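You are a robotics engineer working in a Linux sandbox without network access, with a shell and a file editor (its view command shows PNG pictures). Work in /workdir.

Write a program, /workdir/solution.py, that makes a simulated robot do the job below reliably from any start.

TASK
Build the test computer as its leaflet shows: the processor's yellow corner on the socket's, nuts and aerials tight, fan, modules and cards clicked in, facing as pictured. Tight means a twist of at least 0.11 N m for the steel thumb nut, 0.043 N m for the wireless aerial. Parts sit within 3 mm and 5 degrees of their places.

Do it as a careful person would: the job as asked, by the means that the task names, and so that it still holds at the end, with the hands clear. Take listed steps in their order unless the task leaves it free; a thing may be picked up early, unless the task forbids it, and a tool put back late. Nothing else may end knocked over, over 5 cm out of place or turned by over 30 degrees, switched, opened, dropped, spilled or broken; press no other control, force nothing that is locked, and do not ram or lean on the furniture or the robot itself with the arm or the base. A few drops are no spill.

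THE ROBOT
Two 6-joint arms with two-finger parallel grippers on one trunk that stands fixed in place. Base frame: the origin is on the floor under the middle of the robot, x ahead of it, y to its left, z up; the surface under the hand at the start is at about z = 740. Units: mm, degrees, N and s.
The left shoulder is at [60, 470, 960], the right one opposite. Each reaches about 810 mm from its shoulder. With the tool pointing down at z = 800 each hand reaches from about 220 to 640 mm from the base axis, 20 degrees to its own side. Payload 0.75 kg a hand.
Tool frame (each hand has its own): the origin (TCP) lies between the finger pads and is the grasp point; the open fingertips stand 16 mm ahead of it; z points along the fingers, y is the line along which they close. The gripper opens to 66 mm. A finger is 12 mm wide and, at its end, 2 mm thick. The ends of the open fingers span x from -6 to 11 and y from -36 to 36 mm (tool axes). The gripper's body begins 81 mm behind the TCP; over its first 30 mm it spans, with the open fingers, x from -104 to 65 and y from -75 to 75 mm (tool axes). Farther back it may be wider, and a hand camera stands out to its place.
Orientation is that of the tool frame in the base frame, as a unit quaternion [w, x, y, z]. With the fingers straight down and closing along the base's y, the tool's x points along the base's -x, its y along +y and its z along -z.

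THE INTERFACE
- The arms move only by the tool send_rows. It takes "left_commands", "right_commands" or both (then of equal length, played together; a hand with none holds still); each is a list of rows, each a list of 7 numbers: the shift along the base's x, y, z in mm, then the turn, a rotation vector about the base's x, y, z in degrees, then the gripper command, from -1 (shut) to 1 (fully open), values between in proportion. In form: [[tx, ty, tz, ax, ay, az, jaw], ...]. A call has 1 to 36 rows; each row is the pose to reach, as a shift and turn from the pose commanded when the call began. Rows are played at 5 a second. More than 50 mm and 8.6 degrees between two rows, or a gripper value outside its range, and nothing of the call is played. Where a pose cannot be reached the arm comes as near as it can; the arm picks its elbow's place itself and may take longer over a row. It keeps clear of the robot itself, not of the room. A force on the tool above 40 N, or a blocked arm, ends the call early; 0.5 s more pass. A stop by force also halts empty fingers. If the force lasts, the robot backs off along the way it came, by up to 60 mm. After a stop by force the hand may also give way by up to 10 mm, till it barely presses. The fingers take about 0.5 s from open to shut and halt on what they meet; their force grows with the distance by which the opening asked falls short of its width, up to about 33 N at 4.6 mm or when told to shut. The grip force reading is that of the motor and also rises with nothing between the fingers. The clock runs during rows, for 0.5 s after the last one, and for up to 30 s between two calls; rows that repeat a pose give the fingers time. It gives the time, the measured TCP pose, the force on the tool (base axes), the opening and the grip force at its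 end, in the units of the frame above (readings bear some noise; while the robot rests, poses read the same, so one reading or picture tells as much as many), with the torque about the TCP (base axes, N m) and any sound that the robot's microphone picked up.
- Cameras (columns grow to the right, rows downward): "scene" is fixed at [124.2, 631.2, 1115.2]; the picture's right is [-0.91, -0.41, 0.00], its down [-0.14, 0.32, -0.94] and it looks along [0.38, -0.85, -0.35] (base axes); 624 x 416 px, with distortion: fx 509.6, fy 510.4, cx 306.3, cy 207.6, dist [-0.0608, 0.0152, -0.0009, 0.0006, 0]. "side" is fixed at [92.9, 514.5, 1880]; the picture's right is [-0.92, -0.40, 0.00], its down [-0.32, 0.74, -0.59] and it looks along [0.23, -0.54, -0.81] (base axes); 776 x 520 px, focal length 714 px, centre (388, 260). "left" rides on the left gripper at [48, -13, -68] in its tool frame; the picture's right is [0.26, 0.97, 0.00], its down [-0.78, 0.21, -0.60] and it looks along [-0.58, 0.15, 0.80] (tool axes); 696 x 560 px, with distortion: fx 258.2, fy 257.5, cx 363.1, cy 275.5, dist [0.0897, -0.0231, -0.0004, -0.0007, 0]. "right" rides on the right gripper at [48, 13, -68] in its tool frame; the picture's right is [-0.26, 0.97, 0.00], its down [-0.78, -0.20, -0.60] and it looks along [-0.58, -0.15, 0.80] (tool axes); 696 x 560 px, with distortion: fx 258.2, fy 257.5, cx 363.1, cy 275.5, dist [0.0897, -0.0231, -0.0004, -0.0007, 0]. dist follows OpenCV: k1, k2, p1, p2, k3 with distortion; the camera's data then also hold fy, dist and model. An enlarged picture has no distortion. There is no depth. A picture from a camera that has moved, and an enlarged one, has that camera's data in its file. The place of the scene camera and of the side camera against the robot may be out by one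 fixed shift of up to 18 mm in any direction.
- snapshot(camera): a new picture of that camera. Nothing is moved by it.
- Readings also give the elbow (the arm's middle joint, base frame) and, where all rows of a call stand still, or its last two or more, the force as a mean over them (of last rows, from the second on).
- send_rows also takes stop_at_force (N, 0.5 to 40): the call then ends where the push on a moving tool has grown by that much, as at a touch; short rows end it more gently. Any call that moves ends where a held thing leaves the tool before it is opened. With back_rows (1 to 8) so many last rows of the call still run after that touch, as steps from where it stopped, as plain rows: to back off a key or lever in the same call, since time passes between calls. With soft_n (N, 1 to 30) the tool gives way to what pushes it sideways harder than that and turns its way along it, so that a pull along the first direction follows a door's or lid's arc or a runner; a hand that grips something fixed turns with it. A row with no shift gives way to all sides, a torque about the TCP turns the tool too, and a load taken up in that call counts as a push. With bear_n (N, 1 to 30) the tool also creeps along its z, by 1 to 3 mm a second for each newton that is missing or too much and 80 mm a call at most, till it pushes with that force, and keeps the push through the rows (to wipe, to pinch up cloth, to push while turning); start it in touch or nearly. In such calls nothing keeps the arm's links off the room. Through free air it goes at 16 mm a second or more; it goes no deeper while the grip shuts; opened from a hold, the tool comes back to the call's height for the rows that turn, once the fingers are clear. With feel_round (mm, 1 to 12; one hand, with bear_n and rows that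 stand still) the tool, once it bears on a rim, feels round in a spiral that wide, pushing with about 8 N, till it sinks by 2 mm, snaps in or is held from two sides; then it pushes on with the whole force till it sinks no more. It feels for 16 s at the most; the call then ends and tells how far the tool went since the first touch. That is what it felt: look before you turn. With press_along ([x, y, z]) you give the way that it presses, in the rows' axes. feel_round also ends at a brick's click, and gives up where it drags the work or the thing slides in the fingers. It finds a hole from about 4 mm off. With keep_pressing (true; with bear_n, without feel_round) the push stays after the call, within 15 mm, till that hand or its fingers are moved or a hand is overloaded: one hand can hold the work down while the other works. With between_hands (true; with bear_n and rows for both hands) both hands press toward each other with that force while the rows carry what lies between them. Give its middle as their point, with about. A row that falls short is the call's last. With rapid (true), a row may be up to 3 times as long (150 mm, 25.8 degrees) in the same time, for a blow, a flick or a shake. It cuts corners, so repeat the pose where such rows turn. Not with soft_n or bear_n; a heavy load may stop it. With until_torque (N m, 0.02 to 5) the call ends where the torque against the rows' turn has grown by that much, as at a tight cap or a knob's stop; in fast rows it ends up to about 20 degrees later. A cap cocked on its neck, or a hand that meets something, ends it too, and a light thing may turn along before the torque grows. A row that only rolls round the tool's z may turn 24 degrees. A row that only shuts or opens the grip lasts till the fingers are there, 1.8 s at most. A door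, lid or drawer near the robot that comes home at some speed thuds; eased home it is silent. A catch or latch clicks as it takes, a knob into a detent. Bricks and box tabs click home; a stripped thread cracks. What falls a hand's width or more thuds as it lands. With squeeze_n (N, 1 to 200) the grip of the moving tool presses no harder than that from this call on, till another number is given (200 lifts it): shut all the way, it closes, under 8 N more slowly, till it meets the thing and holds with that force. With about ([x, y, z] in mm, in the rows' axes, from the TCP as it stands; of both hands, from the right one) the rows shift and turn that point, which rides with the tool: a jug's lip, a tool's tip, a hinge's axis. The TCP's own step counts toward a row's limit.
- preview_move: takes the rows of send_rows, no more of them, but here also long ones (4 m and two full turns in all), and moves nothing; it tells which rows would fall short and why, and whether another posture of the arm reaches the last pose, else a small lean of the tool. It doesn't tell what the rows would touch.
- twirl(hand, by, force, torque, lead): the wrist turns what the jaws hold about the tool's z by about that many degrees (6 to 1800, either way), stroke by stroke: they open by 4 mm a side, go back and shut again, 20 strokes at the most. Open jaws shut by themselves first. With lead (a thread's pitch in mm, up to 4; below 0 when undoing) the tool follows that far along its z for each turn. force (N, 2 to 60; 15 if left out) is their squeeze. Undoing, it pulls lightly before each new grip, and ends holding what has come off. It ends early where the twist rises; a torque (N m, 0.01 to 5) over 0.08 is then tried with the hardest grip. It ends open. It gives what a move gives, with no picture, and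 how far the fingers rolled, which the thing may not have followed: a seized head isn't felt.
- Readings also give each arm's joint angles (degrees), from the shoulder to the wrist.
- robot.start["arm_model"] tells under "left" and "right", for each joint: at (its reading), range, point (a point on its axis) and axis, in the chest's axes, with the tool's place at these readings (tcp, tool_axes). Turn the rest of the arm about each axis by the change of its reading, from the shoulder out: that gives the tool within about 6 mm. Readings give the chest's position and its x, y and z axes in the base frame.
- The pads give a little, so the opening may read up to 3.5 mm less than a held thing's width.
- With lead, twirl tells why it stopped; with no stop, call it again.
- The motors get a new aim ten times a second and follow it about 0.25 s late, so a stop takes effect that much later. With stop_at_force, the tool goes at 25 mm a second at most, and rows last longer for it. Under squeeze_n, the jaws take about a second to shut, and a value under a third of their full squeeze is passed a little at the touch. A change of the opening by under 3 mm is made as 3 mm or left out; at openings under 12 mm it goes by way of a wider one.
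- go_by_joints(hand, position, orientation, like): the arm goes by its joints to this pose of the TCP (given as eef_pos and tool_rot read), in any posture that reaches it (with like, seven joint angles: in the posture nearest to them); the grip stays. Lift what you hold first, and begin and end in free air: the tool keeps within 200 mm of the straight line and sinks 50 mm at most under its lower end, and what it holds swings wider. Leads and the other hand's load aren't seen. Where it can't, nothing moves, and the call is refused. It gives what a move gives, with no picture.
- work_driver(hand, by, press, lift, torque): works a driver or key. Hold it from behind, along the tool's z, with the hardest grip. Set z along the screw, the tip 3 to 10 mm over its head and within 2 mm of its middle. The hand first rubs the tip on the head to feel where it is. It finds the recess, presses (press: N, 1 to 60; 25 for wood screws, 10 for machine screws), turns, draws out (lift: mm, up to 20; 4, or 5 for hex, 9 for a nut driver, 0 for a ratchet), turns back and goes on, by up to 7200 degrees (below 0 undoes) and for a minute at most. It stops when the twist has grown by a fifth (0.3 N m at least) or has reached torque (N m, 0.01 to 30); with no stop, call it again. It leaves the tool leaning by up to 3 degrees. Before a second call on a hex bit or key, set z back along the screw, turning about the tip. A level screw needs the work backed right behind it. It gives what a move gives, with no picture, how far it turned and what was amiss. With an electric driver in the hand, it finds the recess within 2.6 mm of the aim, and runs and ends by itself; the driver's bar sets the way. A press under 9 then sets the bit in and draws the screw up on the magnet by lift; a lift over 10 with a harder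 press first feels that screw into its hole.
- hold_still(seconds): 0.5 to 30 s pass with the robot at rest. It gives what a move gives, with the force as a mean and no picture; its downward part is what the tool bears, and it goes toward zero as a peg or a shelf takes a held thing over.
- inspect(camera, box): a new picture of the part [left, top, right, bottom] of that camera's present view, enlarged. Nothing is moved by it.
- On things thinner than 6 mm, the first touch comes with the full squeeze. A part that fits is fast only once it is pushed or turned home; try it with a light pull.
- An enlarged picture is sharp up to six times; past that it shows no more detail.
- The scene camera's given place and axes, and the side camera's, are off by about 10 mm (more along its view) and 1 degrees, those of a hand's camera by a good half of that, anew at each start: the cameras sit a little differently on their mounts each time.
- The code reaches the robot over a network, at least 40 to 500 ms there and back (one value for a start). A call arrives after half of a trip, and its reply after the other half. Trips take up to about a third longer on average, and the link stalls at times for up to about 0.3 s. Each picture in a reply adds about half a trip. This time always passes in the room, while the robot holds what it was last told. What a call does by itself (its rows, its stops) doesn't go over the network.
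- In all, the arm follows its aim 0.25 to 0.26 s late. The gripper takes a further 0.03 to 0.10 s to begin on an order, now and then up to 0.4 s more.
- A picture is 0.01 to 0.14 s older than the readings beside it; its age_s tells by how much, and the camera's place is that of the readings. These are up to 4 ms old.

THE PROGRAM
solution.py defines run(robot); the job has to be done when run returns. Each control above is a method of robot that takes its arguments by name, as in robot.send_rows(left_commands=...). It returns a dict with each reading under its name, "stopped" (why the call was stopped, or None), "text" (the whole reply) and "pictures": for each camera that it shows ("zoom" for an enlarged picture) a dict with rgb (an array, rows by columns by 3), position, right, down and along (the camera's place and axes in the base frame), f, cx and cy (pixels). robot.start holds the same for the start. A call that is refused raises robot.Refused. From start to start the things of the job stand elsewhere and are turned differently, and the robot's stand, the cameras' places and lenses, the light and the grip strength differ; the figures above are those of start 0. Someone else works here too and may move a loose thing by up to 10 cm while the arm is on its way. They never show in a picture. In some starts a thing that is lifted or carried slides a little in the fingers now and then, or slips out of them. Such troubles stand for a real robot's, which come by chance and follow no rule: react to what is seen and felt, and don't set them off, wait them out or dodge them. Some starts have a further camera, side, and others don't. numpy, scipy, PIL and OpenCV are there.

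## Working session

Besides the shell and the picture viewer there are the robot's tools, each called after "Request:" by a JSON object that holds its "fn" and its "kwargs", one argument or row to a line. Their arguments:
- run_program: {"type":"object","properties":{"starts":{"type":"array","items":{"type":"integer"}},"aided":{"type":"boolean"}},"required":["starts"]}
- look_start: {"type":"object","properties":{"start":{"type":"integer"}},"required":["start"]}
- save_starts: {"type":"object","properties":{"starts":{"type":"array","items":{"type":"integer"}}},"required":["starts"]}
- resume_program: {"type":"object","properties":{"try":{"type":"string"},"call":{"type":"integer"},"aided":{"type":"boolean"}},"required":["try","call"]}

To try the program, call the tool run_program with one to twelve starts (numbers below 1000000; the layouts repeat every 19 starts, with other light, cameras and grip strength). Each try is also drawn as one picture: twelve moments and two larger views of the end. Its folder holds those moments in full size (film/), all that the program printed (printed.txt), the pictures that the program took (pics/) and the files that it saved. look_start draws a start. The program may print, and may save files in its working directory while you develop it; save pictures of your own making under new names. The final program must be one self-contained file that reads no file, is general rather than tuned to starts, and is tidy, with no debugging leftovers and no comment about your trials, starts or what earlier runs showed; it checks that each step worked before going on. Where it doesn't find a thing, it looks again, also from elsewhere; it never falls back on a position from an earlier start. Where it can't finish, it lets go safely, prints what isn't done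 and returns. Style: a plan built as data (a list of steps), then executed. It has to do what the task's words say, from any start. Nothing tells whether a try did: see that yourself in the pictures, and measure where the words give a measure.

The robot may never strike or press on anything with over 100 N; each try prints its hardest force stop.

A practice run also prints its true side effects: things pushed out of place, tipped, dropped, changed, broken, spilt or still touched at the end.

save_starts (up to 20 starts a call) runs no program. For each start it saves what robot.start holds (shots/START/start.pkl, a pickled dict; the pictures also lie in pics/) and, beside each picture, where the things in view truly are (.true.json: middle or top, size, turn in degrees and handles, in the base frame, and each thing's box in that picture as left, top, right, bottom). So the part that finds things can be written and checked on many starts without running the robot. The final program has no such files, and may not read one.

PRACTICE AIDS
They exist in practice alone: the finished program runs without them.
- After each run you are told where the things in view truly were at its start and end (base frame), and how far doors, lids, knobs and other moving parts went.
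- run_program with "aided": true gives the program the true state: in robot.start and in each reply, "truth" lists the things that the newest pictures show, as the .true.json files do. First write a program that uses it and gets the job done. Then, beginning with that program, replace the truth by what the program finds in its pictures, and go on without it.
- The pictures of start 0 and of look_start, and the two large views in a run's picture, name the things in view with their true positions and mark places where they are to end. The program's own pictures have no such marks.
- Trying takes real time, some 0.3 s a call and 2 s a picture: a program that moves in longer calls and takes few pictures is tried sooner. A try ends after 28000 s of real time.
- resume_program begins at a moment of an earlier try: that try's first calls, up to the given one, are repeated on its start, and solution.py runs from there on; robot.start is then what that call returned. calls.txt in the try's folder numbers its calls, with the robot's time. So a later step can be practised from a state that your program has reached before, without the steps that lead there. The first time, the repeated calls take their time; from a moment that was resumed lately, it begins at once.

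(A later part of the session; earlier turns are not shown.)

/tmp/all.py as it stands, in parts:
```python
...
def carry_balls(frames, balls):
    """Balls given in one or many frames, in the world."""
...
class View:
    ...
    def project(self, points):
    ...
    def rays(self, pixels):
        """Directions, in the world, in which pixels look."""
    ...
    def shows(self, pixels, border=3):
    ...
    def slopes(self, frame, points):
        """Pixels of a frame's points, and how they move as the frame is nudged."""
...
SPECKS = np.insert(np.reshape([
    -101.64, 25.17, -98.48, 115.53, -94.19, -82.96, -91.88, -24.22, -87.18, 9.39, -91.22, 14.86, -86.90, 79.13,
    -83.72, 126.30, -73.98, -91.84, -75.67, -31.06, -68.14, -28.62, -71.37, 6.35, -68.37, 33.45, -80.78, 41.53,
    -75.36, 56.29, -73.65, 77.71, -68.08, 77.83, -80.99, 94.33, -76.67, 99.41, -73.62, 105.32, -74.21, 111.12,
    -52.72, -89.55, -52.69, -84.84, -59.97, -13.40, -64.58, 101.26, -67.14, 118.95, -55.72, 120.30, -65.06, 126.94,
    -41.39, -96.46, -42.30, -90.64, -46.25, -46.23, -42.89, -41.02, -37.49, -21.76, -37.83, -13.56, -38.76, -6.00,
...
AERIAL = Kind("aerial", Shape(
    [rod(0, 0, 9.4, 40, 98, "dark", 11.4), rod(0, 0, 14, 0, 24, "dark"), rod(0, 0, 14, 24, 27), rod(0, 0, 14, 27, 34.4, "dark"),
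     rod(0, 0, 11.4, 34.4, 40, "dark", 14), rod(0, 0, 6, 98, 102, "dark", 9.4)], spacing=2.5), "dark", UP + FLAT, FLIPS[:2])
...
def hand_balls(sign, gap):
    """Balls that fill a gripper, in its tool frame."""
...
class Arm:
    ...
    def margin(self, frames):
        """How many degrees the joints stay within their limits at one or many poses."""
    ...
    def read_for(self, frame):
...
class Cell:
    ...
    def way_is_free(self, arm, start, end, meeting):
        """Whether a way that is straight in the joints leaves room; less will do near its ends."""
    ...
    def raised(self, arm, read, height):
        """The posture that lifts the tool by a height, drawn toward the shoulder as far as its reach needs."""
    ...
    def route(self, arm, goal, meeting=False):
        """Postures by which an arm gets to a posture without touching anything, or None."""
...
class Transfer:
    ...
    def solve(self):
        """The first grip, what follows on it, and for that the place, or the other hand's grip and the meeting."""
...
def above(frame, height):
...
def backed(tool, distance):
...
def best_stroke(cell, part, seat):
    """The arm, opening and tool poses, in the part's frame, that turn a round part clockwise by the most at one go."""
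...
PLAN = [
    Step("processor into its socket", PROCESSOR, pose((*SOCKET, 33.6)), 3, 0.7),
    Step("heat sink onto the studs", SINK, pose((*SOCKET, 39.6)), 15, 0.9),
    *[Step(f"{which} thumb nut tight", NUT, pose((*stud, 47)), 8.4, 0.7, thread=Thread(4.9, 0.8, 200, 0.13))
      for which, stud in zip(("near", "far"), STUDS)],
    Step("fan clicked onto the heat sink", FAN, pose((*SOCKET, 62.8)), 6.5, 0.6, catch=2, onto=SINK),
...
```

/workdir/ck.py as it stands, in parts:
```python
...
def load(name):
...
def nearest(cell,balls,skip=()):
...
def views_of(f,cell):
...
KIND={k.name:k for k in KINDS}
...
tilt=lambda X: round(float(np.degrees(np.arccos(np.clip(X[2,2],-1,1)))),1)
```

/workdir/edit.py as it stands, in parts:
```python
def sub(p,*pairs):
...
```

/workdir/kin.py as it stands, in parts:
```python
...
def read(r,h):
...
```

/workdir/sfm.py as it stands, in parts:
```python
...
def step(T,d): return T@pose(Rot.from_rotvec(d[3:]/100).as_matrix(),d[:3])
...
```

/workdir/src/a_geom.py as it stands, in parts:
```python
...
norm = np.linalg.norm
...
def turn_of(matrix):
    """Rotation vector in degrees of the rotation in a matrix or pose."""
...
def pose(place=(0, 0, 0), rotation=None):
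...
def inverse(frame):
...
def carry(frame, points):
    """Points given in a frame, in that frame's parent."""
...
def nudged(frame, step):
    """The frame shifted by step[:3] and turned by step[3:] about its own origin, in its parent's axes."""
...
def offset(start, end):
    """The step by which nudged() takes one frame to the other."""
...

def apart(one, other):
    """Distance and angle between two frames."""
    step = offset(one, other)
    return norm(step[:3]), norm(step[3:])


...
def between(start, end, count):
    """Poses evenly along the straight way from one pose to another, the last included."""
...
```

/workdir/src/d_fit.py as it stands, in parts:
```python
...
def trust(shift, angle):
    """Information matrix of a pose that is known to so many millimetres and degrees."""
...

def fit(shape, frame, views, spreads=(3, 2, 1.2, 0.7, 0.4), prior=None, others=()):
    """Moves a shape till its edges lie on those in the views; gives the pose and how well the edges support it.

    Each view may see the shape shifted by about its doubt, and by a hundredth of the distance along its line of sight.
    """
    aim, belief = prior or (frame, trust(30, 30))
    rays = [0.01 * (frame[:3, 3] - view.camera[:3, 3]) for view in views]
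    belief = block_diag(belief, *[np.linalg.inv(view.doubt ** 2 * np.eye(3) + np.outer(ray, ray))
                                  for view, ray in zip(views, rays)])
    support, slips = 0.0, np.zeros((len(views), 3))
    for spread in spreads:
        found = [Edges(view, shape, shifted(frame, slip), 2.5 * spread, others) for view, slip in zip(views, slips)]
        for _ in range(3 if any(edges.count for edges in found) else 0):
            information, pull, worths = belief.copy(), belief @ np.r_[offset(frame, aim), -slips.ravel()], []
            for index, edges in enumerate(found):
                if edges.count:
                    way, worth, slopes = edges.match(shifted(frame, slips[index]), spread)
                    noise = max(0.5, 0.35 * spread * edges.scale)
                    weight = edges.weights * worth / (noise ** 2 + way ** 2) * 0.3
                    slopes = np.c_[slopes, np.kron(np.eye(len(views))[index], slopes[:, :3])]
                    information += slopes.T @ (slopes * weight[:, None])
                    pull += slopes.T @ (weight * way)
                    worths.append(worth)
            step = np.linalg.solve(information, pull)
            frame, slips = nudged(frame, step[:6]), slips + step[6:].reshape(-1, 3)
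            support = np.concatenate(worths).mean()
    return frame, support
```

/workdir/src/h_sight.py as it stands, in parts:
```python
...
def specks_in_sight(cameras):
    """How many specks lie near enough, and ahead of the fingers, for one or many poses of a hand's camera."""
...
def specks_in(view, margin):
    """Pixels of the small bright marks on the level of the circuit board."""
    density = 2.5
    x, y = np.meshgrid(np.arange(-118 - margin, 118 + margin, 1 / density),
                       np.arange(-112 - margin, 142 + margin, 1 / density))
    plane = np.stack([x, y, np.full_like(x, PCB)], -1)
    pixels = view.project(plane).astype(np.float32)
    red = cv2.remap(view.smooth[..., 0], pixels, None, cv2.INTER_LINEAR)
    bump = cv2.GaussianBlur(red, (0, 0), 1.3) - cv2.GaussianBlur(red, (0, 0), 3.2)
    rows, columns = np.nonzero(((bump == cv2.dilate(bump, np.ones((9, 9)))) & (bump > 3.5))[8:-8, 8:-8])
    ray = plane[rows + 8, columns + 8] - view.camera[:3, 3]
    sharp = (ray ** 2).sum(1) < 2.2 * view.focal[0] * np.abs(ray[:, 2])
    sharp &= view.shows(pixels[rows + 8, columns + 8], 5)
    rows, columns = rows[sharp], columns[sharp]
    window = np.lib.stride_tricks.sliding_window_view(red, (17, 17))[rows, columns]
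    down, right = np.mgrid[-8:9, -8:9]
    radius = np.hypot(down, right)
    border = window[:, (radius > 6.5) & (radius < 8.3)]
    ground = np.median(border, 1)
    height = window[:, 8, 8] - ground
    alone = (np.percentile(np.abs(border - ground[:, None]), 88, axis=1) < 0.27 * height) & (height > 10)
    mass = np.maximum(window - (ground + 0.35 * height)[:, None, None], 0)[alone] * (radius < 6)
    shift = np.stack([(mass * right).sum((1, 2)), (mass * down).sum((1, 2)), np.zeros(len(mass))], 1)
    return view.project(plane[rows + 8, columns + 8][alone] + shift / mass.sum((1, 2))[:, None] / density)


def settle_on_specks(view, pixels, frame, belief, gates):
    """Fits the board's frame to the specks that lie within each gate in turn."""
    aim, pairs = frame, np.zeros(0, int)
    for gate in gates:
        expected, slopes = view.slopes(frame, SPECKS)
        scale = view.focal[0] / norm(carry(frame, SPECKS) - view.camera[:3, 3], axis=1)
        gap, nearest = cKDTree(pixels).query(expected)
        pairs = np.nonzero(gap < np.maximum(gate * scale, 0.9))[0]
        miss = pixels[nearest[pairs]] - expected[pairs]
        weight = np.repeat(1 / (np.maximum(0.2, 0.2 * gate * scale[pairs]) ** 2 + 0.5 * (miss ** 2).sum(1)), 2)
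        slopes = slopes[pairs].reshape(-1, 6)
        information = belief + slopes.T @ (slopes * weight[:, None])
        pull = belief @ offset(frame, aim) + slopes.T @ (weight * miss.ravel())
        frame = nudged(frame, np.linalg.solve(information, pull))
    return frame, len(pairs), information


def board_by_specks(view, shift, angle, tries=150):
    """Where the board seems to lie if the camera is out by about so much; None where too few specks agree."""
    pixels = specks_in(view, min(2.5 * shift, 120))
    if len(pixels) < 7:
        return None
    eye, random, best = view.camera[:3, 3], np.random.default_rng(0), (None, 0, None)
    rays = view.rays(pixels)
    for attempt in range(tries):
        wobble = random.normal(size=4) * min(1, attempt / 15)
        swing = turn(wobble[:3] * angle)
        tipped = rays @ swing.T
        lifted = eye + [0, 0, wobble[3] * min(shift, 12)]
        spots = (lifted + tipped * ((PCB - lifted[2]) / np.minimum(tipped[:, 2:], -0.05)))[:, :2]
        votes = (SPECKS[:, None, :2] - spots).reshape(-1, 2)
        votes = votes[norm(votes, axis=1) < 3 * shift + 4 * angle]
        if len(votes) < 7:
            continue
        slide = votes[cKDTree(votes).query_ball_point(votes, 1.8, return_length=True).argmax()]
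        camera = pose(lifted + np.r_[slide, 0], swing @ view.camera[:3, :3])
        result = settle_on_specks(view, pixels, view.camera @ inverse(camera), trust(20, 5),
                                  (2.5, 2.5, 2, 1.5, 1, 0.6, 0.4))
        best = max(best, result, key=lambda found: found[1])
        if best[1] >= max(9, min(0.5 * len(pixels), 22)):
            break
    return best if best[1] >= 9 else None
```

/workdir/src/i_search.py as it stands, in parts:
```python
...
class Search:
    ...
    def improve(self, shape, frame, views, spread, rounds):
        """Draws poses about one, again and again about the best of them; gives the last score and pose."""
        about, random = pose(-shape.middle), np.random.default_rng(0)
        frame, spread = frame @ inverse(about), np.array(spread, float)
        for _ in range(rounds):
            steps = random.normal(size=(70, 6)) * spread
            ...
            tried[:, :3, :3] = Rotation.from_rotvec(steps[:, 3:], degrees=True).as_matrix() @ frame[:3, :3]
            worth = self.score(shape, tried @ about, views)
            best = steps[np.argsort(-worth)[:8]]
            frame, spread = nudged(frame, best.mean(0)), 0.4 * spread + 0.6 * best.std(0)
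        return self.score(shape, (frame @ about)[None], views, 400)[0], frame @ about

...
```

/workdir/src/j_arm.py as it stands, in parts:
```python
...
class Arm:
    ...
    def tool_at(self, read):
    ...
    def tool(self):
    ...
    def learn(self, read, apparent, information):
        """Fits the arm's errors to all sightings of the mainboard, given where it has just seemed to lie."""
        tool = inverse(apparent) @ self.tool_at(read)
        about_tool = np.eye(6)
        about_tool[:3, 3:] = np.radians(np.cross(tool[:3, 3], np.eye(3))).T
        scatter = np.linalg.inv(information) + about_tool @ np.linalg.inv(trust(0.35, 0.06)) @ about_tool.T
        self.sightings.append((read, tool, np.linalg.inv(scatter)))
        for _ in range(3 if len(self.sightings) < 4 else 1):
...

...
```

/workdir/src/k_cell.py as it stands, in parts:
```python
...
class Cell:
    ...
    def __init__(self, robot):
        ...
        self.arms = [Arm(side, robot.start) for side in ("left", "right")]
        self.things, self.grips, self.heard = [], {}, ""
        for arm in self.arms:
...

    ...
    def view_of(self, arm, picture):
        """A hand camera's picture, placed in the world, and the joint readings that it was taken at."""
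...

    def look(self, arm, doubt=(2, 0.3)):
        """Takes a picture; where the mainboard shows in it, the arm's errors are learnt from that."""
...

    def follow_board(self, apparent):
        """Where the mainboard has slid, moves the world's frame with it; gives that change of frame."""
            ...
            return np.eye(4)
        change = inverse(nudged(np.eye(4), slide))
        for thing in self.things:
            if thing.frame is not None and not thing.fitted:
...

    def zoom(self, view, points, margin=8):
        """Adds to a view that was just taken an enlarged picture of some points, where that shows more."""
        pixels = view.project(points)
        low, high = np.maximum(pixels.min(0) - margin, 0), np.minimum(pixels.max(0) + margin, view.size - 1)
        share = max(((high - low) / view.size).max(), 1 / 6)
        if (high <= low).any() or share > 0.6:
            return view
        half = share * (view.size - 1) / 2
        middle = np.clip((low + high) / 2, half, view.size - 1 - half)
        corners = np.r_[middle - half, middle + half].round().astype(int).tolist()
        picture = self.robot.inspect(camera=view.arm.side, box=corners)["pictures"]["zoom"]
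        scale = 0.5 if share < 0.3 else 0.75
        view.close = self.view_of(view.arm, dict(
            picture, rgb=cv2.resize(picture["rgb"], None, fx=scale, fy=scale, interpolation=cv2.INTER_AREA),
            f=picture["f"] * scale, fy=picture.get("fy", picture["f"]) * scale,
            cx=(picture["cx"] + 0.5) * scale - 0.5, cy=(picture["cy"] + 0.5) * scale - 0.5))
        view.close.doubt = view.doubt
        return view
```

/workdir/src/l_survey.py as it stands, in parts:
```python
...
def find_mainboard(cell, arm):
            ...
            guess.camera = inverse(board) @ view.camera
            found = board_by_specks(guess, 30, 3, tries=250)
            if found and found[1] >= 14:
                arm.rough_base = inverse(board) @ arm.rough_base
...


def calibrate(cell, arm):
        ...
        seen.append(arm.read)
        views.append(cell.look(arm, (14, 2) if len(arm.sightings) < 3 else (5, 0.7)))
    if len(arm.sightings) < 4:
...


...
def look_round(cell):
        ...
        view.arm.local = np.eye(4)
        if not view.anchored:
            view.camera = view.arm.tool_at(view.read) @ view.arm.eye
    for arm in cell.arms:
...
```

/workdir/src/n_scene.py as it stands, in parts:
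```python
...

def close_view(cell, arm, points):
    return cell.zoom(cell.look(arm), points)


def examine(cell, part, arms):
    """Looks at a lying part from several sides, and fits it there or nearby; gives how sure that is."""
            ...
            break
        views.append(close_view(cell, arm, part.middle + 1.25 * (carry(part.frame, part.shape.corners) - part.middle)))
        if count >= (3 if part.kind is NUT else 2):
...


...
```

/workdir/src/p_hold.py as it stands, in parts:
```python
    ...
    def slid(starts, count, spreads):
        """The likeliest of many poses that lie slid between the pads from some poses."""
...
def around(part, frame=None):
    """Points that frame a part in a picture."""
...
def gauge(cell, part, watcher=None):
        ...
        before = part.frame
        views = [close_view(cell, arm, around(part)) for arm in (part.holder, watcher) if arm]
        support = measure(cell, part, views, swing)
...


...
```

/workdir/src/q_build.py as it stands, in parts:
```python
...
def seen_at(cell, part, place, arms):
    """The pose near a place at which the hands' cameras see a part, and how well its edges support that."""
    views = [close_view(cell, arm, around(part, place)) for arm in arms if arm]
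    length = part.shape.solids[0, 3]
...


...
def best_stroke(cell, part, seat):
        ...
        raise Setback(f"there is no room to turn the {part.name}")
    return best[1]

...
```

```bash
cd /workdir && cat > e1.py <<'E'
from edit import *
sub('a_geom.py',('def apart(one, other):','''def about(place):
    """The matrix that makes of a small shift and turn about a place the same one about the origin."""
    matrix = np.eye(6)
    matrix[:3, 3:] = np.radians(np.cross(place, np.eye(3))).T
    return matrix


def apart(one, other):'''))
sub('j_arm.py',('''        about_tool = np.eye(6)
        about_tool[:3, 3:] = np.radians(np.cross(tool[:3, 3], np.eye(3))).T
        scatter = np.linalg.inv(information) + about_tool @ np.linalg.inv(trust(0.35, 0.06)) @ about_tool.T
''','''        scatter = np.linalg.inv(information) + scatter_about(tool[:3, 3], 0.35, 0.06)
'''))
sub('d_fit.py',('def fit(shape,','''def scatter_about(place, shift, angle):
    """Covariance, at the origin, of a pose that is known to so many millimetres and degrees at a place."""
    return about(place) @ np.linalg.inv(trust(shift, angle)) @ about(place).T


def fit(shape,'''))
sub('i_search.py',('''        about, random = pose(-shape.middle), np.random.default_rng(0)
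        frame, spread = frame @ inverse(about), np.array(spread, float)''','''        back, random = pose(-shape.middle), np.random.default_rng(0)
        frame, spread = frame @ inverse(back), np.array(spread, float)'''),('tried @ about','tried @ back'),('(frame @ about)[None], views, 400)[0], frame @ about','(frame @ back)[None], views, 400)[0], frame @ back'))
sub('h_sight.py',('"""Pixels of the small bright marks on the level of the circuit board."""','"""Where a view shows small bright marks on the level of the circuit board."""'),
('return view.project(plane[rows + 8, columns + 8][alone] + shift / mass.sum((1, 2))[:, None] / density)','return plane[rows + 8, columns + 8][alone] + shift / mass.sum((1, 2))[:, None] / density'),
('    aim, pairs = frame, np.zeros(0, int)\n',''),('belief @ offset(frame, aim) + slopes.T','belief @ offset(frame, np.eye(4)) + slopes.T'))
between('h_sight.py','def board_by_specks(','    rays = view.rays(pixels)','''def board_by_specks(views, shift, angle, tries):
    """Where the board seems to lie in some views from one place, the first the widest, if that is out by about so much.

    Gives its pose, how many specks agree with that, and its information matrix.
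    """
    view, pixels = views[0], np.zeros((0, 2))
    for other in views[::-1]:
        more = view.project(specks_in(other, min(2.5 * shift + 3, 120)))
        pixels = np.vstack([pixels, more[cdist(more, pixels).min(1, initial=9) > 2]])
    eye, random, best = view.camera[:3, 3], np.random.default_rng(0), (None, 0, None)
    belief = np.linalg.inv(scatter_about(eye, shift, angle) + np.diag([9, 9, 0, 0, 0, 0.5]))
''')
sub('h_sight.py',('3 * shift + 4 * angle]\n        if len(votes) < 7:','3 * shift + 4 * angle + 2]\n        if len(votes) < 6:'),
('''view.camera @ inverse(camera), trust(20, 5),
                                  (2.5, 2.5, 2, 1.5, 1, 0.6, 0.4))''','view.camera @ inverse(camera), belief, (2.5, 2.5, 2, 1.5, 1, 0.6, 0.4))'),
('return best if best[1] >= 9 else None','return best'),('if best[1] >= max(9, min(0.5 * len(pixels), 22)):','if best[1] >= max(9, min(0.6 * len(pixels), 22)):'))
sub('l_survey.py',('''found = board_by_specks(guess, 30, 3, tries=250)
            if found and found[1] >= 14:''','''found = board_by_specks([guess], 30, 3, 250)
            if found[1] >= 14:'''),('cell.look(arm, (14, 2) if len(arm.sightings) < 3 else (5, 0.7))','cell.look(arm, doubt=(14, 2) if len(arm.sightings) < 3 else (5, 0.7))'),
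('        if not view.anchored:\n','        if view.doubt > 0.3:\n'))
between('k_cell.py','    def look(self','    def follow_board','''    def look(self, arm, points=None, doubt=(1.5, 0.25)):
        """Takes a picture, and an enlarged one of some points; where the mainboard shows, it tells the arm's errors."""
        arm.local = np.eye(4)
        view = self.view_of(arm, self.robot.snapshot(camera=arm.side)["pictures"][arm.side])
        view.close = None if points is None else self.zoom(view, points)
        target = SPECKS.mean(0) if points is None else points.mean(0)
        views, least = [view] + [view.close] * bool(view.close), 7 if doubt[0] < 2 else 14
        apparent, count, information = board_by_specks(views, *doubt, int(20 + 60 * doubt[1]))
        specks = SPECKS[view.shows(view.project(SPECKS))]
        if count < 12 and points is not None and (norm(specks - target, axis=1) < 150).sum() > 15:
            views += filter(None, [self.zoom(view, specks[np.argsort(norm(specks - target, axis=1))[:40]])])
            apparent, count, information = board_by_specks(views, *doubt, 40)
        if count < least and specks_in_sight(view.camera) > 40:
            (apparent, count, information), least = board_by_specks(views, doubt[0] + 6, doubt[1] + 0.7, 80), 13
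        view.doubt = 0.7
        if count >= least:
            there = about(-target)[:3]
            view.doubt = min(np.sqrt(0.01 + np.trace(there @ np.linalg.solve(information, there.T)) / 3), 0.7)
            view.camera, change = inverse(apparent) @ view.camera, self.follow_board(apparent)
            if count >= 14:
                arm.learn(view.read, change @ apparent, information)
            arm.local = view.camera @ inverse(arm.tool_at(view.read) @ arm.eye)
        if view.close:
            view.close.camera, view.close.doubt = view.camera, view.doubt
        return view

    def looks(self, arms, points):
        """Pictures of some points by some hands, taken anew if they show that the mainboard has slid."""
        slides = self.slides
        views = [self.look(arm, points) for arm in arms if arm]
        return views if slides == self.slides else [self.look(arm, points) for arm in arms if arm]

''')
between('k_cell.py','    def zoom(self',None,'''    def zoom(self, view, points, margin=8):
        """An enlarged picture of some points of a view that was just taken; None where that would show no more."""
        pixels = view.project(points)
        low, high = np.maximum(pixels.min(0) - margin, 0), np.minimum(pixels.max(0) + margin, view.size - 1)
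        share = max(((high - low) / view.size).max(), 1 / 6)
        if (high <= low).any() or share > 0.6:
            return None
        half = share * (view.size - 1) / 2
        middle = np.clip((low + high) / 2, half, view.size - 1 - half)
        corners = np.r_[middle - half, middle + half].round().astype(int).tolist()
        picture = self.robot.inspect(camera=view.arm.side, box=corners)["pictures"]["zoom"]
        scale = 0.5 if share < 0.3 else 0.75
        return self.view_of(view.arm, dict(
            picture, rgb=cv2.resize(picture["rgb"], None, fx=scale, fy=scale, interpolation=cv2.INTER_AREA),
            f=picture["f"] * scale, fy=picture.get("fy", picture["f"]) * scale,
            cx=(picture["cx"] + 0.5) * scale - 0.5, cy=(picture["cy"] + 0.5) * scale - 0.5))
''')
sub('k_cell.py',('self.things, self.grips, self.heard = [], {}, ""','self.things, self.grips, self.heard, self.slides = [], {}, "", 0\n        self.random, self.setbacks = np.random.default_rng(0), 0'),
('        change = inverse(nudged(np.eye(4), slide))\n','        change, self.slides = inverse(nudged(np.eye(4), slide)), self.slides + 1\n'))
sub('n_scene.py',('''def close_view(cell, arm, points):
    return cell.zoom(cell.look(arm), points)


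''',''),('close_view(cell, arm, part.middle','cell.look(arm, part.middle'))
sub('p_hold.py',('[close_view(cell, arm, around(part)) for arm in (part.holder, watcher) if arm]','cell.looks((part.holder, watcher), around(part))'),('close_view(cell, arm, around(part))','cell.look(arm, around(part))'))
sub('q_build.py',('[close_view(cell, arm, around(part, place)) for arm in arms if arm]','cell.looks(arms, around(part, place))'))
E
./py e1.py; cat > t1.py <<'E'
from ck import *
cell=load('037_start0/ck_0594_loose')
import time
for run in ('037_start0','037_start3'):
  for f in sorted(glob.glob(f'/workdir/runs/{run}/dbg/*hand.pkl')):
    vs,d=views_of(f[14:-4],cell)
    if len(vs)<2 : continue
    out=[];target=(d['tool']@d['in_hand'])[:3,3]
    for v in vs:
        t0=time.time();X,n,I=board_by_specks([v]+[v.close]*bool(v.close),1.5,.25,35)
        s=f'{v.arm.side[0]} d{v.doubt:.2f} n{n}'
        if n>4:
            J=about(-target)[:3];s+=f' sig {np.sqrt(np.trace(J@np.linalg.solve(I,J.T))/3):.2f} {(carry(X,target)-target).round(1)} {turn_of(X).round(1)}'
        out.append(s+f' {time.time()-t0:.2f}s')
    print(f[-13:-9],d['kind'][:6],' || '.join(out))
E
./py t1.py | awk 'NR%3==1' | sed 's/  */ /g'
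```

```text
0102 proces r d0.15 n57 sig 0.03 [ 0. -0. -0.] [ 0. 0. -0.] 0.12s || l d0.15 n46 sig 0.05 [-0. 0. 0.1] [ 0. -0. 0.] 0.07s
0145 proces r d0.15 n54 sig 0.02 [-0. -0. 0.] [ 0. -0. 0.] 0.07s || l d0.15 n46 sig 0.05 [-0. 0.1 0.2] [ 0.1 -0. 0. ] 0.07s
0180 proces r d0.15 n55 sig 0.02 [ 0. -0. 0.] [ 0. -0. -0.] 0.06s || l d0.15 n45 sig 0.05 [-0. 0.1 0.1] [ 0. -0. -0.] 0.06s
0303 proces r d0.15 n38 sig 0.03 [-0. -0.1 0. ] [0. 0. 0.] 0.06s || l d0.15 n27 sig 0.12 [-0.1 0.3 -0.1] [0. 0.3 0.1] 0.06s
0418 thumb r d0.70 n0 0.06s || l d0.70 n5 sig 0.60 [ 0.2 -0.6 0.4] [-0. -0.1 -0.3] 0.15s
0458 thumb l d0.15 n33 sig 0.02 [0. 0. 0.] [-0.1 -0. -0. ] 0.06s || r d0.15 n39 sig 0.04 [-0. -0. 0.] [ 0. -0. -0.] 0.08s
0557 thumb r d0.70 n10 sig 0.13 [ 0.1 -0.1 0.1] [-0. 0. 0.] 0.06s || l d0.15 n19 sig 0.13 [-0.1 0. 0.1] [-0. -0. 0.] 0.07s
0588 thumb r d0.70 n12 sig 0.13 [-0.3 -0.9 0.1] [ 0.1 0. -0.3] 0.07s || l d0.15 n26 sig 0.12 [-0.1 0.1 0.2] [-0. -0.1 0. ] 0.07s
0680 memory r d0.15 n17 sig 0.07 [-0. 0. 0.] [-0. -0. 0.] 0.04s || l d0.70 n21 sig 0.12 [-0.2 -0.4 0.7] [-0.1 -0.1 -0.1] 0.07s
0704 memory r d0.70 n9 sig 0.09 [-0.4 -0.5 -0.5] [ 0.1 0.1 -0.2] 0.04s || l d0.70 n22 sig 0.12 [-0.6 -0.5 0.5] [-0.1 -0.1 -0.1] 0.07s
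0739 memory r d0.70 n13 sig 0.17 [-0.7 -0.6 0.3] [ 0.1 -0. -0.1] 0.04s || l d0.15 n28 sig 0.13 [-0. 0.1 0.1] [ 0. -0. 0.] 0.06s
0788 memory r d0.15 n16 sig 0.07 [ 0. 0. -0.] [-0. 0. -0.] 0.04s || l d0.70 n17 sig 0.16 [-0.2 -0.4 -0.1] [ 0. -0.1 -0. ] 0.08s
0826 memory r d0.15 n14 sig 0.06 [0. 0. 0.] [-0. 0. -0.] 0.04s || l d0.70 n16 sig 0.20 [-0. -0.1 -0. ] [-0. -0.1 -0. ] 0.06s
0857 memory r d0.15 n16 sig 0.07 [-0. -0. 0.] [ 0. -0. 0.] 0.04s || l d0.70 n17 sig 0.14 [-0.4 -0.2 0. ] [ 0. -0.1 -0. ] 0.07s
0904 memory l d0.15 n14 sig 0.10 [-0. 0. 0.] [ 0. -0. 0.] 0.05s || r d0.15 n22 sig 0.06 [ 0. -0. 0.3] [ 0.1 -0.1 -0. ] 0.08s
0959 memory r d0.15 n35 sig 0.05 [ 0. -0. -0.] [ 0. 0. -0.] 0.04s || l d0.15 n29 sig 0.07 [0.1 0.2 0.3] [-0.1 -0.2 0.1] 0.06s
1022 orange r d0.15 n27 sig 0.08 [0. 0. 0.1] [-0.1 -0.1 0. ] 0.06s || l d0.70 n15 sig 0.10 [ 0.5 -0.1 0.3] [-0.2 -0.2 0.2] 0.06s
1233 yellow l d0.15 n18 sig 0.19 [-0.5 0.1 -0.1] [-0.1 -0.1 0.1] 0.06s || r d0.15 n14 sig 0.25 [-0. 0. -0.] [-0. 0. 0.] 0.07s
1269 yellow r d0.15 n19 sig 0.13 [-0. 0.1 0.3] [-0.2 -0.1 -0. ] 0.06s || l d0.15 n16 sig 0.13 [ 0. -0. -0.] [ 0. -0. 0.] 0.06s
1300 yellow r d0.15 n17 sig 0.10 [0.1 0.1 0.4] [-0.2 -0. 0. ] 0.06s || l d0.15 n16 sig 0.12 [ 0.3 -0.1 -0.4] [ 0.1 -0.2 0.1] 0.06s
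1363 graphi r d0.70 n1 0.13s || l d0.15 n15 sig 0.16 [-0. 0. 0.] [ 0. 0. -0.1] 0.07s
1488 sound r d0.70 n0 0.06s || l d0.70 n9 sig 0.46 [0.6 0.5 0.3] [ 0.1 0. -0. ] 0.06s
1586 sound r d0.70 n9 sig 0.14 [-0.2 -0.1 0.7] [ 0. 0.1 -0.1] 0.08s || l d0.70 n16 sig 0.17 [ 0.4 -0.6 -0.3] [-0. -0.2 0.1] 0.06s
1642 aerial r d0.70 n0 0.06s || l d0.15 n22 sig 0.26 [-0. -0. 0.] [-0. -0. -0.] 0.07s
1727 aerial r d0.70 n10 sig 0.45 [-0.5 -0.4 -0.3] [ 0. -0. -0.1] 0.06s || l d0.70 n7 sig 0.50 [-0.5 -0.1 -0.1] [-0. 0. -0.2] 0.15s
0483 memory r d0.70 n0 0.03s || l d0.70 n0 0.05s
0520 memory r d0.70 n0 0.04s || l d0.70 n0 0.06s
0566 memory r d0.15 n16 sig 0.24 [ 0. -0. 0.1] [-0. 0. 0.] 0.05s || l d0.15 n29 sig 0.20 [ 0. 0. -0.] [ 0. -0. 0.] 0.09s
0621 memory r d0.15 n26 sig 0.04 [ 0. -0. -0.] [0. 0. 0.] 0.04s || l d0.15 n27 sig 0.12 [0.2 0. 0.3] [-0. -0.1 0.1] 0.07s
0657 memory r d0.15 n21 sig 0.04 [ 0. 0. -0.] [-0.1 0.1 -0.1] 0.05s || l d0.70 n16 sig 0.15 [0.2 0.2 0.3] [-0. 0. 0.] 0.07s
0676 memory r d0.15 n22 sig 0.03 [-0. 0. -0.] [-0. -0. 0.] 0.04s || l d0.15 n20 sig 0.13 [0.3 0.1 0.2] [-0.1 0. -0. ] 0.07s
0698 memory r d0.70 n0 0.04s || l d0.70 n4 0.10s
0737 memory r d0.70 n0 0.04s || l d0.15 n14 sig 0.32 [-0.2 0.2 0.2] [ 0.1 -0. -0. ] 0.07s
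0777 memory r d0.70 n4 0.12s || l d0.15 n16 sig 0.39 [-0.7 0.6 1. ] [ 0.2 -0.1 -0. ] 0.06s
0922 yellow r d0.70 n0 0.07s || l d0.70 n8 sig 0.60 [-0.8 0.3 -0.1] [-0.1 -0.1 -0. ] 0.15s
0980 yellow r d0.70 n0 0.06s || l d0.15 n32 sig 0.34 [ 0.5 -0.5 -0.1] [ 0.2 0.2 -0.1] 0.06s
1042 graphi r d0.15 n24 sig 0.05 [-0. 0. -0.] [-0. -0. 0.] 0.04s || l d0.15 n54 sig 0.13 [ 0.2 0.3 -0.1] [ 0. -0.1 0.1] 0.07s
1105 sound r d0.70 n9 sig 0.12 [-0.3 0. 0.4] [ 0.1 0.1 -0.2] 0.06s || l d0.15 n16 sig 0.36 [ 0.2 0.3 -0.6] [ 0. -0.1 -0.1] 0.06s
```

```bash
cd /workdir && cat > t1.py <<'E'
from ck import *
cell=load('037_start0/ck_0594_loose')
rows=[]
for f in ('0801','0846','0870'):
    vs,d=views_of('037_start0/dbg/'+f+'_hand',cell);sh=KIND[d['kind']].shape;X=d['tool']@d['in_hand'];row=[]
    for v,p in ((vs[1].close,(-28,105,39)),(vs[1].close,(98,105,39)),(vs[0],(-28,105,39)),(vs[0],(98,105,39))):
        c=v.project(np.array(p,float));s=v.focal[0]/norm(v.camera[:3,3]-p);h=int(22*s)
        im=cv2.resize(cv2.getRectSubPix((255*(v.rgb/255.)**(1/1.6)).astype(np.uint8),(2*h,2*h),(float(c[0]),float(c[1]))),(350,350),interpolation=cv2.INTER_CUBIC);row.append(im)
    rows.append(np.hstack(row));print(f,vs[0].camera[:3,3].round(),vs[1].camera[:3,3].round())
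Image.fromarray(np.vstack(rows)).save('/tmp/a.png')
E
./py t1.py; python3 -c "
import json;print(json.load(open('/workdir/shots/0/pics/000_side.true.json'))['things'][:2])"
```

```text
0801 [ 30.  95. 160.] [ 16. 280. 216.]
0846 [ 28.  95. 156.] [ 16. 280. 217.]
0870 [ 26.  95. 155.] [ 16. 280. 217.]
[{'name': 'processor', 'centre': [320.0, 80.0, 765.0], 'size': [40.0, 40.0, 6.0], 'yaw': -90.0, 'tilt': 0, 'foot_top_z': [762.0, 767.0], 'box': [340, 408, 351, 425]}, {'name': 'copper heat sink', 'centre': [299.0, 169.0, 767.0], 'size': [54.0, 140.0, 30.0], 'yaw': -71.0, 'tilt': 0, 'foot_top_z': [752.0, 782.0], 'box': [301, 450, 335, 488]}]
```

View /tmp/a.png

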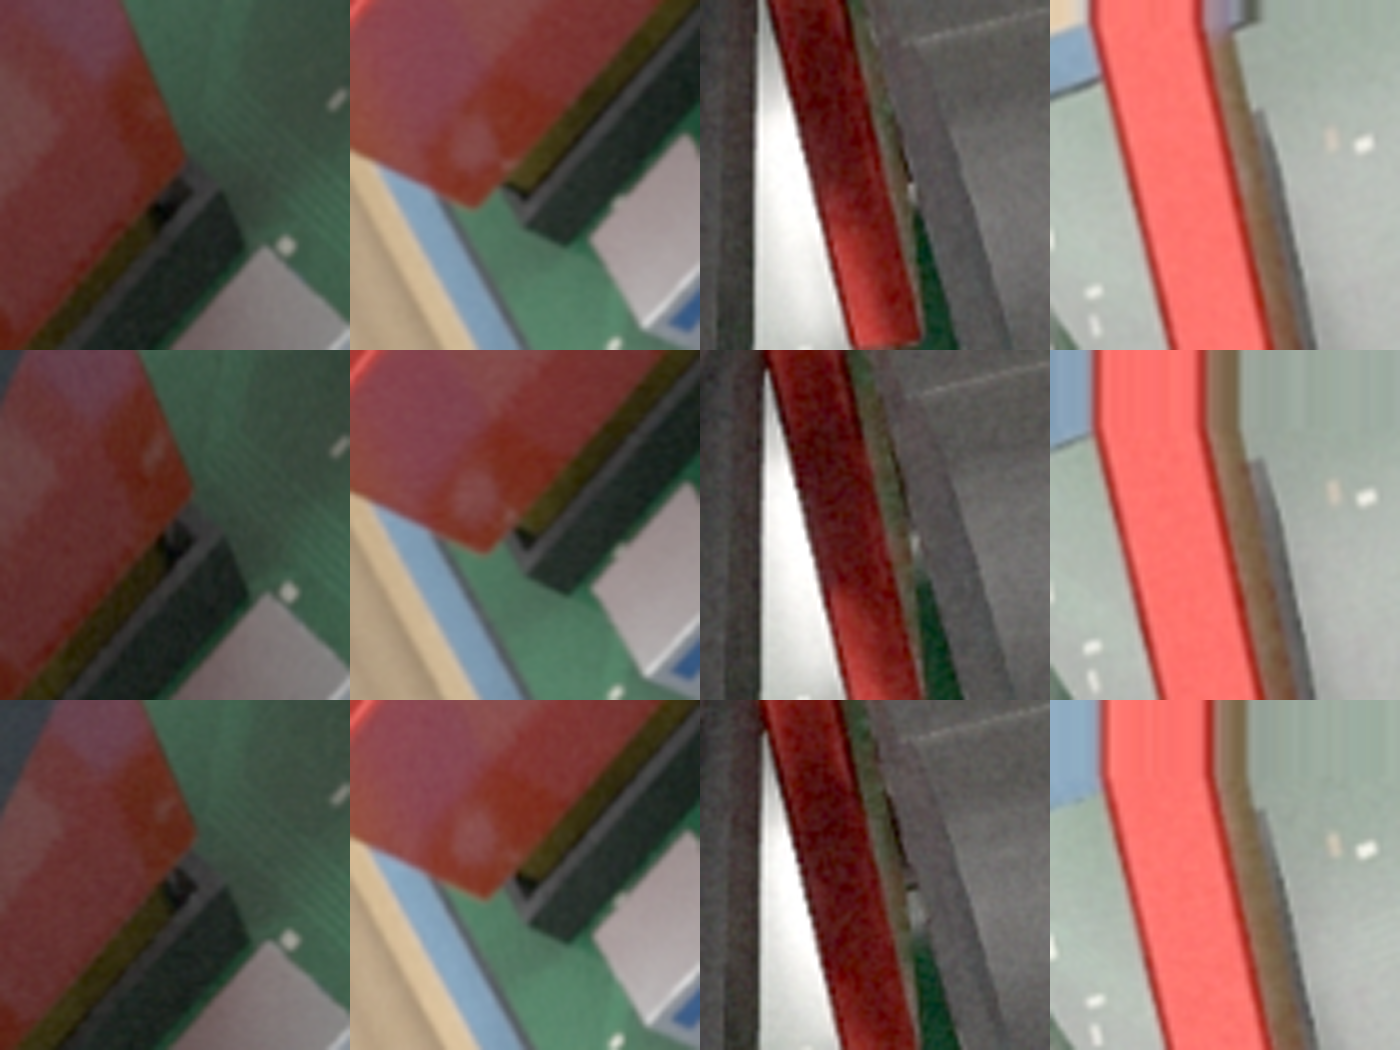

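```bash
cd /workdir && cat > t1.py <<'E'
from ck import *
for name,i in (('037_start0/ck_1648',11),('037_start0/ck_1733',12)):
    cell=load(name);step=PLAN[i]
    part=min([t for t in cell.things if t.kind is AERIAL],key=lambda t:norm(t.frame[:3,3]-step.place[:3,3]));part.frame=step.place
    arm,w,sp,stroke=best_stroke(cell,part,above(step.place,-step.thread.travel));print(arm.side,w,sp,len(stroke),180-tilt(stroke[0]),stroke[0][:3,3])
    arm.gap=w+sp;o=cell.other(arm);o.read=o.aim=o.rest
    for b in (20,30,45,60,80,100):
        F=backed(step.place@stroke[0],b);print(b,arm.margin(F).round(),nearest(cell,carry_balls(F,hand_balls(arm.sign,arm.gap)))[:2],cell.route(arm,arm.read_for(F)) is not None,[ (h,arm.margin(above(F,h)).round()) for h in (40,90)])
    print('now',nearest(cell,carry_balls(arm.tool,hand_balls(arm.sign,arm.gap)))[:2],arm.aim.round(),arm.read_for(F).round())
E
./py t1.py | sed 's/np.float64//g; s/array//g; s/  */ /g'
```

```text
right 14.0 14 48 10.0 [-4.98 -0.52 34.26]
20 8.0 [((8.4), 'aerial', ([ 86., -142., 84., 1.])), ((23.2), 'yellow module', ([ 81., -112., 84., 1.]))] False [(40, (8.0)), (90, (7.0))]
30 8.0 [((9.4), 'aerial', ([ 86., -142., 95., 1.])), ((29.3), 'yellow module', ([ 75., -113., 93., 1.]))] False [(40, (8.0)), (90, (7.0))]
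45 8.0 [((9.6), 'aerial', ([ 80., -112., 109., 1.])), ((41.1), 'yellow module', ([ 72., -113., 108., 1.]))] False [(40, (8.0)), (90, (7.0))]
60 8.0 [((10.3), 'aerial', ([ 81., -143., 124., 1.])), ((54.4), 'yellow module', ([ 70., -113., 123., 1.]))] False [(40, (8.0)), (90, (7.0))]
80 8.0 [((11.9), 'aerial', ([ 77., -143., 144., 1.])), ((73.0), 'yellow module', ([ 66., -114., 142., 1.]))] True [(40, (8.0)), (90, (7.0))]
100 8.0 [((22.9), 'aerial', ([ 71., -113., 163., 1.])), ((92.0), 'yellow module', ([ 63., -114., 162., 1.]))] True [(40, (7.0)), (90, (7.0))]
now [((26.6), 'aerial', ([ 57., -128., 159., 1.])), ((65.8), 'graphics card', ([-28., -47., 178., 22.]))] [ 46. 27. 97. -60. 61. 112.] [ 27. 25. 84. -3. 64. -155.]
right 14.0 14 48 10.0 [-4.76 -1.55 34.26]
20 10.0 [((8.4), 'aerial', ([ -80., -142., 84., 1.])), ((34.5), 'mainboard', ([ -86., -144., 83., 1.]))] False [(40, (9.0)), (90, (8.0))]
30 10.0 [((9.4), 'aerial', ([ -90., -113., 95., 1.])), ((44.0), 'mainboard', ([ -97., -115., 93., 1.]))] False [(40, (9.0)), (90, (8.0))]
45 10.0 [((9.6), 'aerial', ([ -92., -113., 109., 1.])), ((58.6), 'mainboard', ([ -90., -145., 108., 1.]))] False [(40, (9.0)), (90, (8.0))]
60 9.0 [((10.3), 'aerial', ([ -85., -143., 124., 1.])), ((73.3), 'mainboard', ([ -93., -146., 123., 1.]))] False [(40, (9.0)), (90, (8.0))]
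80 9.0 [((11.9), 'aerial', ([ -98., -115., 144., 1.])), ((93.0), 'mainboard', ([ -96., -147., 142., 1.]))] False [(40, (8.0)), (90, (8.0))]
100 9.0 [((22.9), 'aerial', ([ -92., -145., 163., 1.])), ((112.8), 'mainboard', ([ -99., -148., 162., 1.]))] False [(40, (8.0)), (90, (8.0))]
now [((12.2), 'deck', ([-225., 4., 69., 29.])), ((25.1), 'aerial', ([-114., -117., 92., 1.]))] [ 69. 35. 109. -53. 80. -32.] [ 40. -1. 120. -4. 53. -154.]
```

```bash
cd /workdir && cat >> t1.py <<'E'
g=arm.read_for(F)
print('other',o.read.round(),o.tool[:3,3].round())
for h in (40,90,160):
    a,b=cell.raised(arm,arm.aim,h),cell.raised(arm,g,h);t0=time.time()
    print(h,cell.way_is_free(arm,arm.aim,a,0),cell.way_is_free(arm,a,b,0),cell.way_is_free(arm,b,g,0),arm.tool_at(a)[:3,3].round(),arm.tool_at(b)[:3,3].round(),time.time()-t0)
    print([nearest(cell,carry_balls(arm.tool_at(q),hand_balls(arm.sign,arm.gap)))[0][:2] for q in np.linspace(arm.aim,a,5)])
E
./py t1.py | sed 's/np.float64//g; s/array//g; s/  */ /g' | tail -7
```

```text
other [ 5. -32. 118. 0. 85. 5.] [-152. 573. 331.]
40 False False True [-116. -97. 132.] [-106. -134. 217.] 0.009307861328125
[((12.0), 'deck'), ((12.2), 'deck'), ((12.2), 'deck'), ((12.3), 'deck'), ((14.2), 'deck')]
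90 False True True [-116. -97. 182.] [-106. -134. 267.] 0.012481451034545898
[((12.0), 'deck'), ((12.9), 'deck'), ((17.1), 'deck'), ((29.5), 'aerial'), ((41.1), 'aerial')]
160 False True True [-116. -97. 252.] [-106. -134. 337.] 0.013961315155029297
[((12.0), 'deck'), ((16.9), 'deck'), ((35.0), 'aerial'), ((65.4), 'aerial'), ((102.0), 'aerial')]
```

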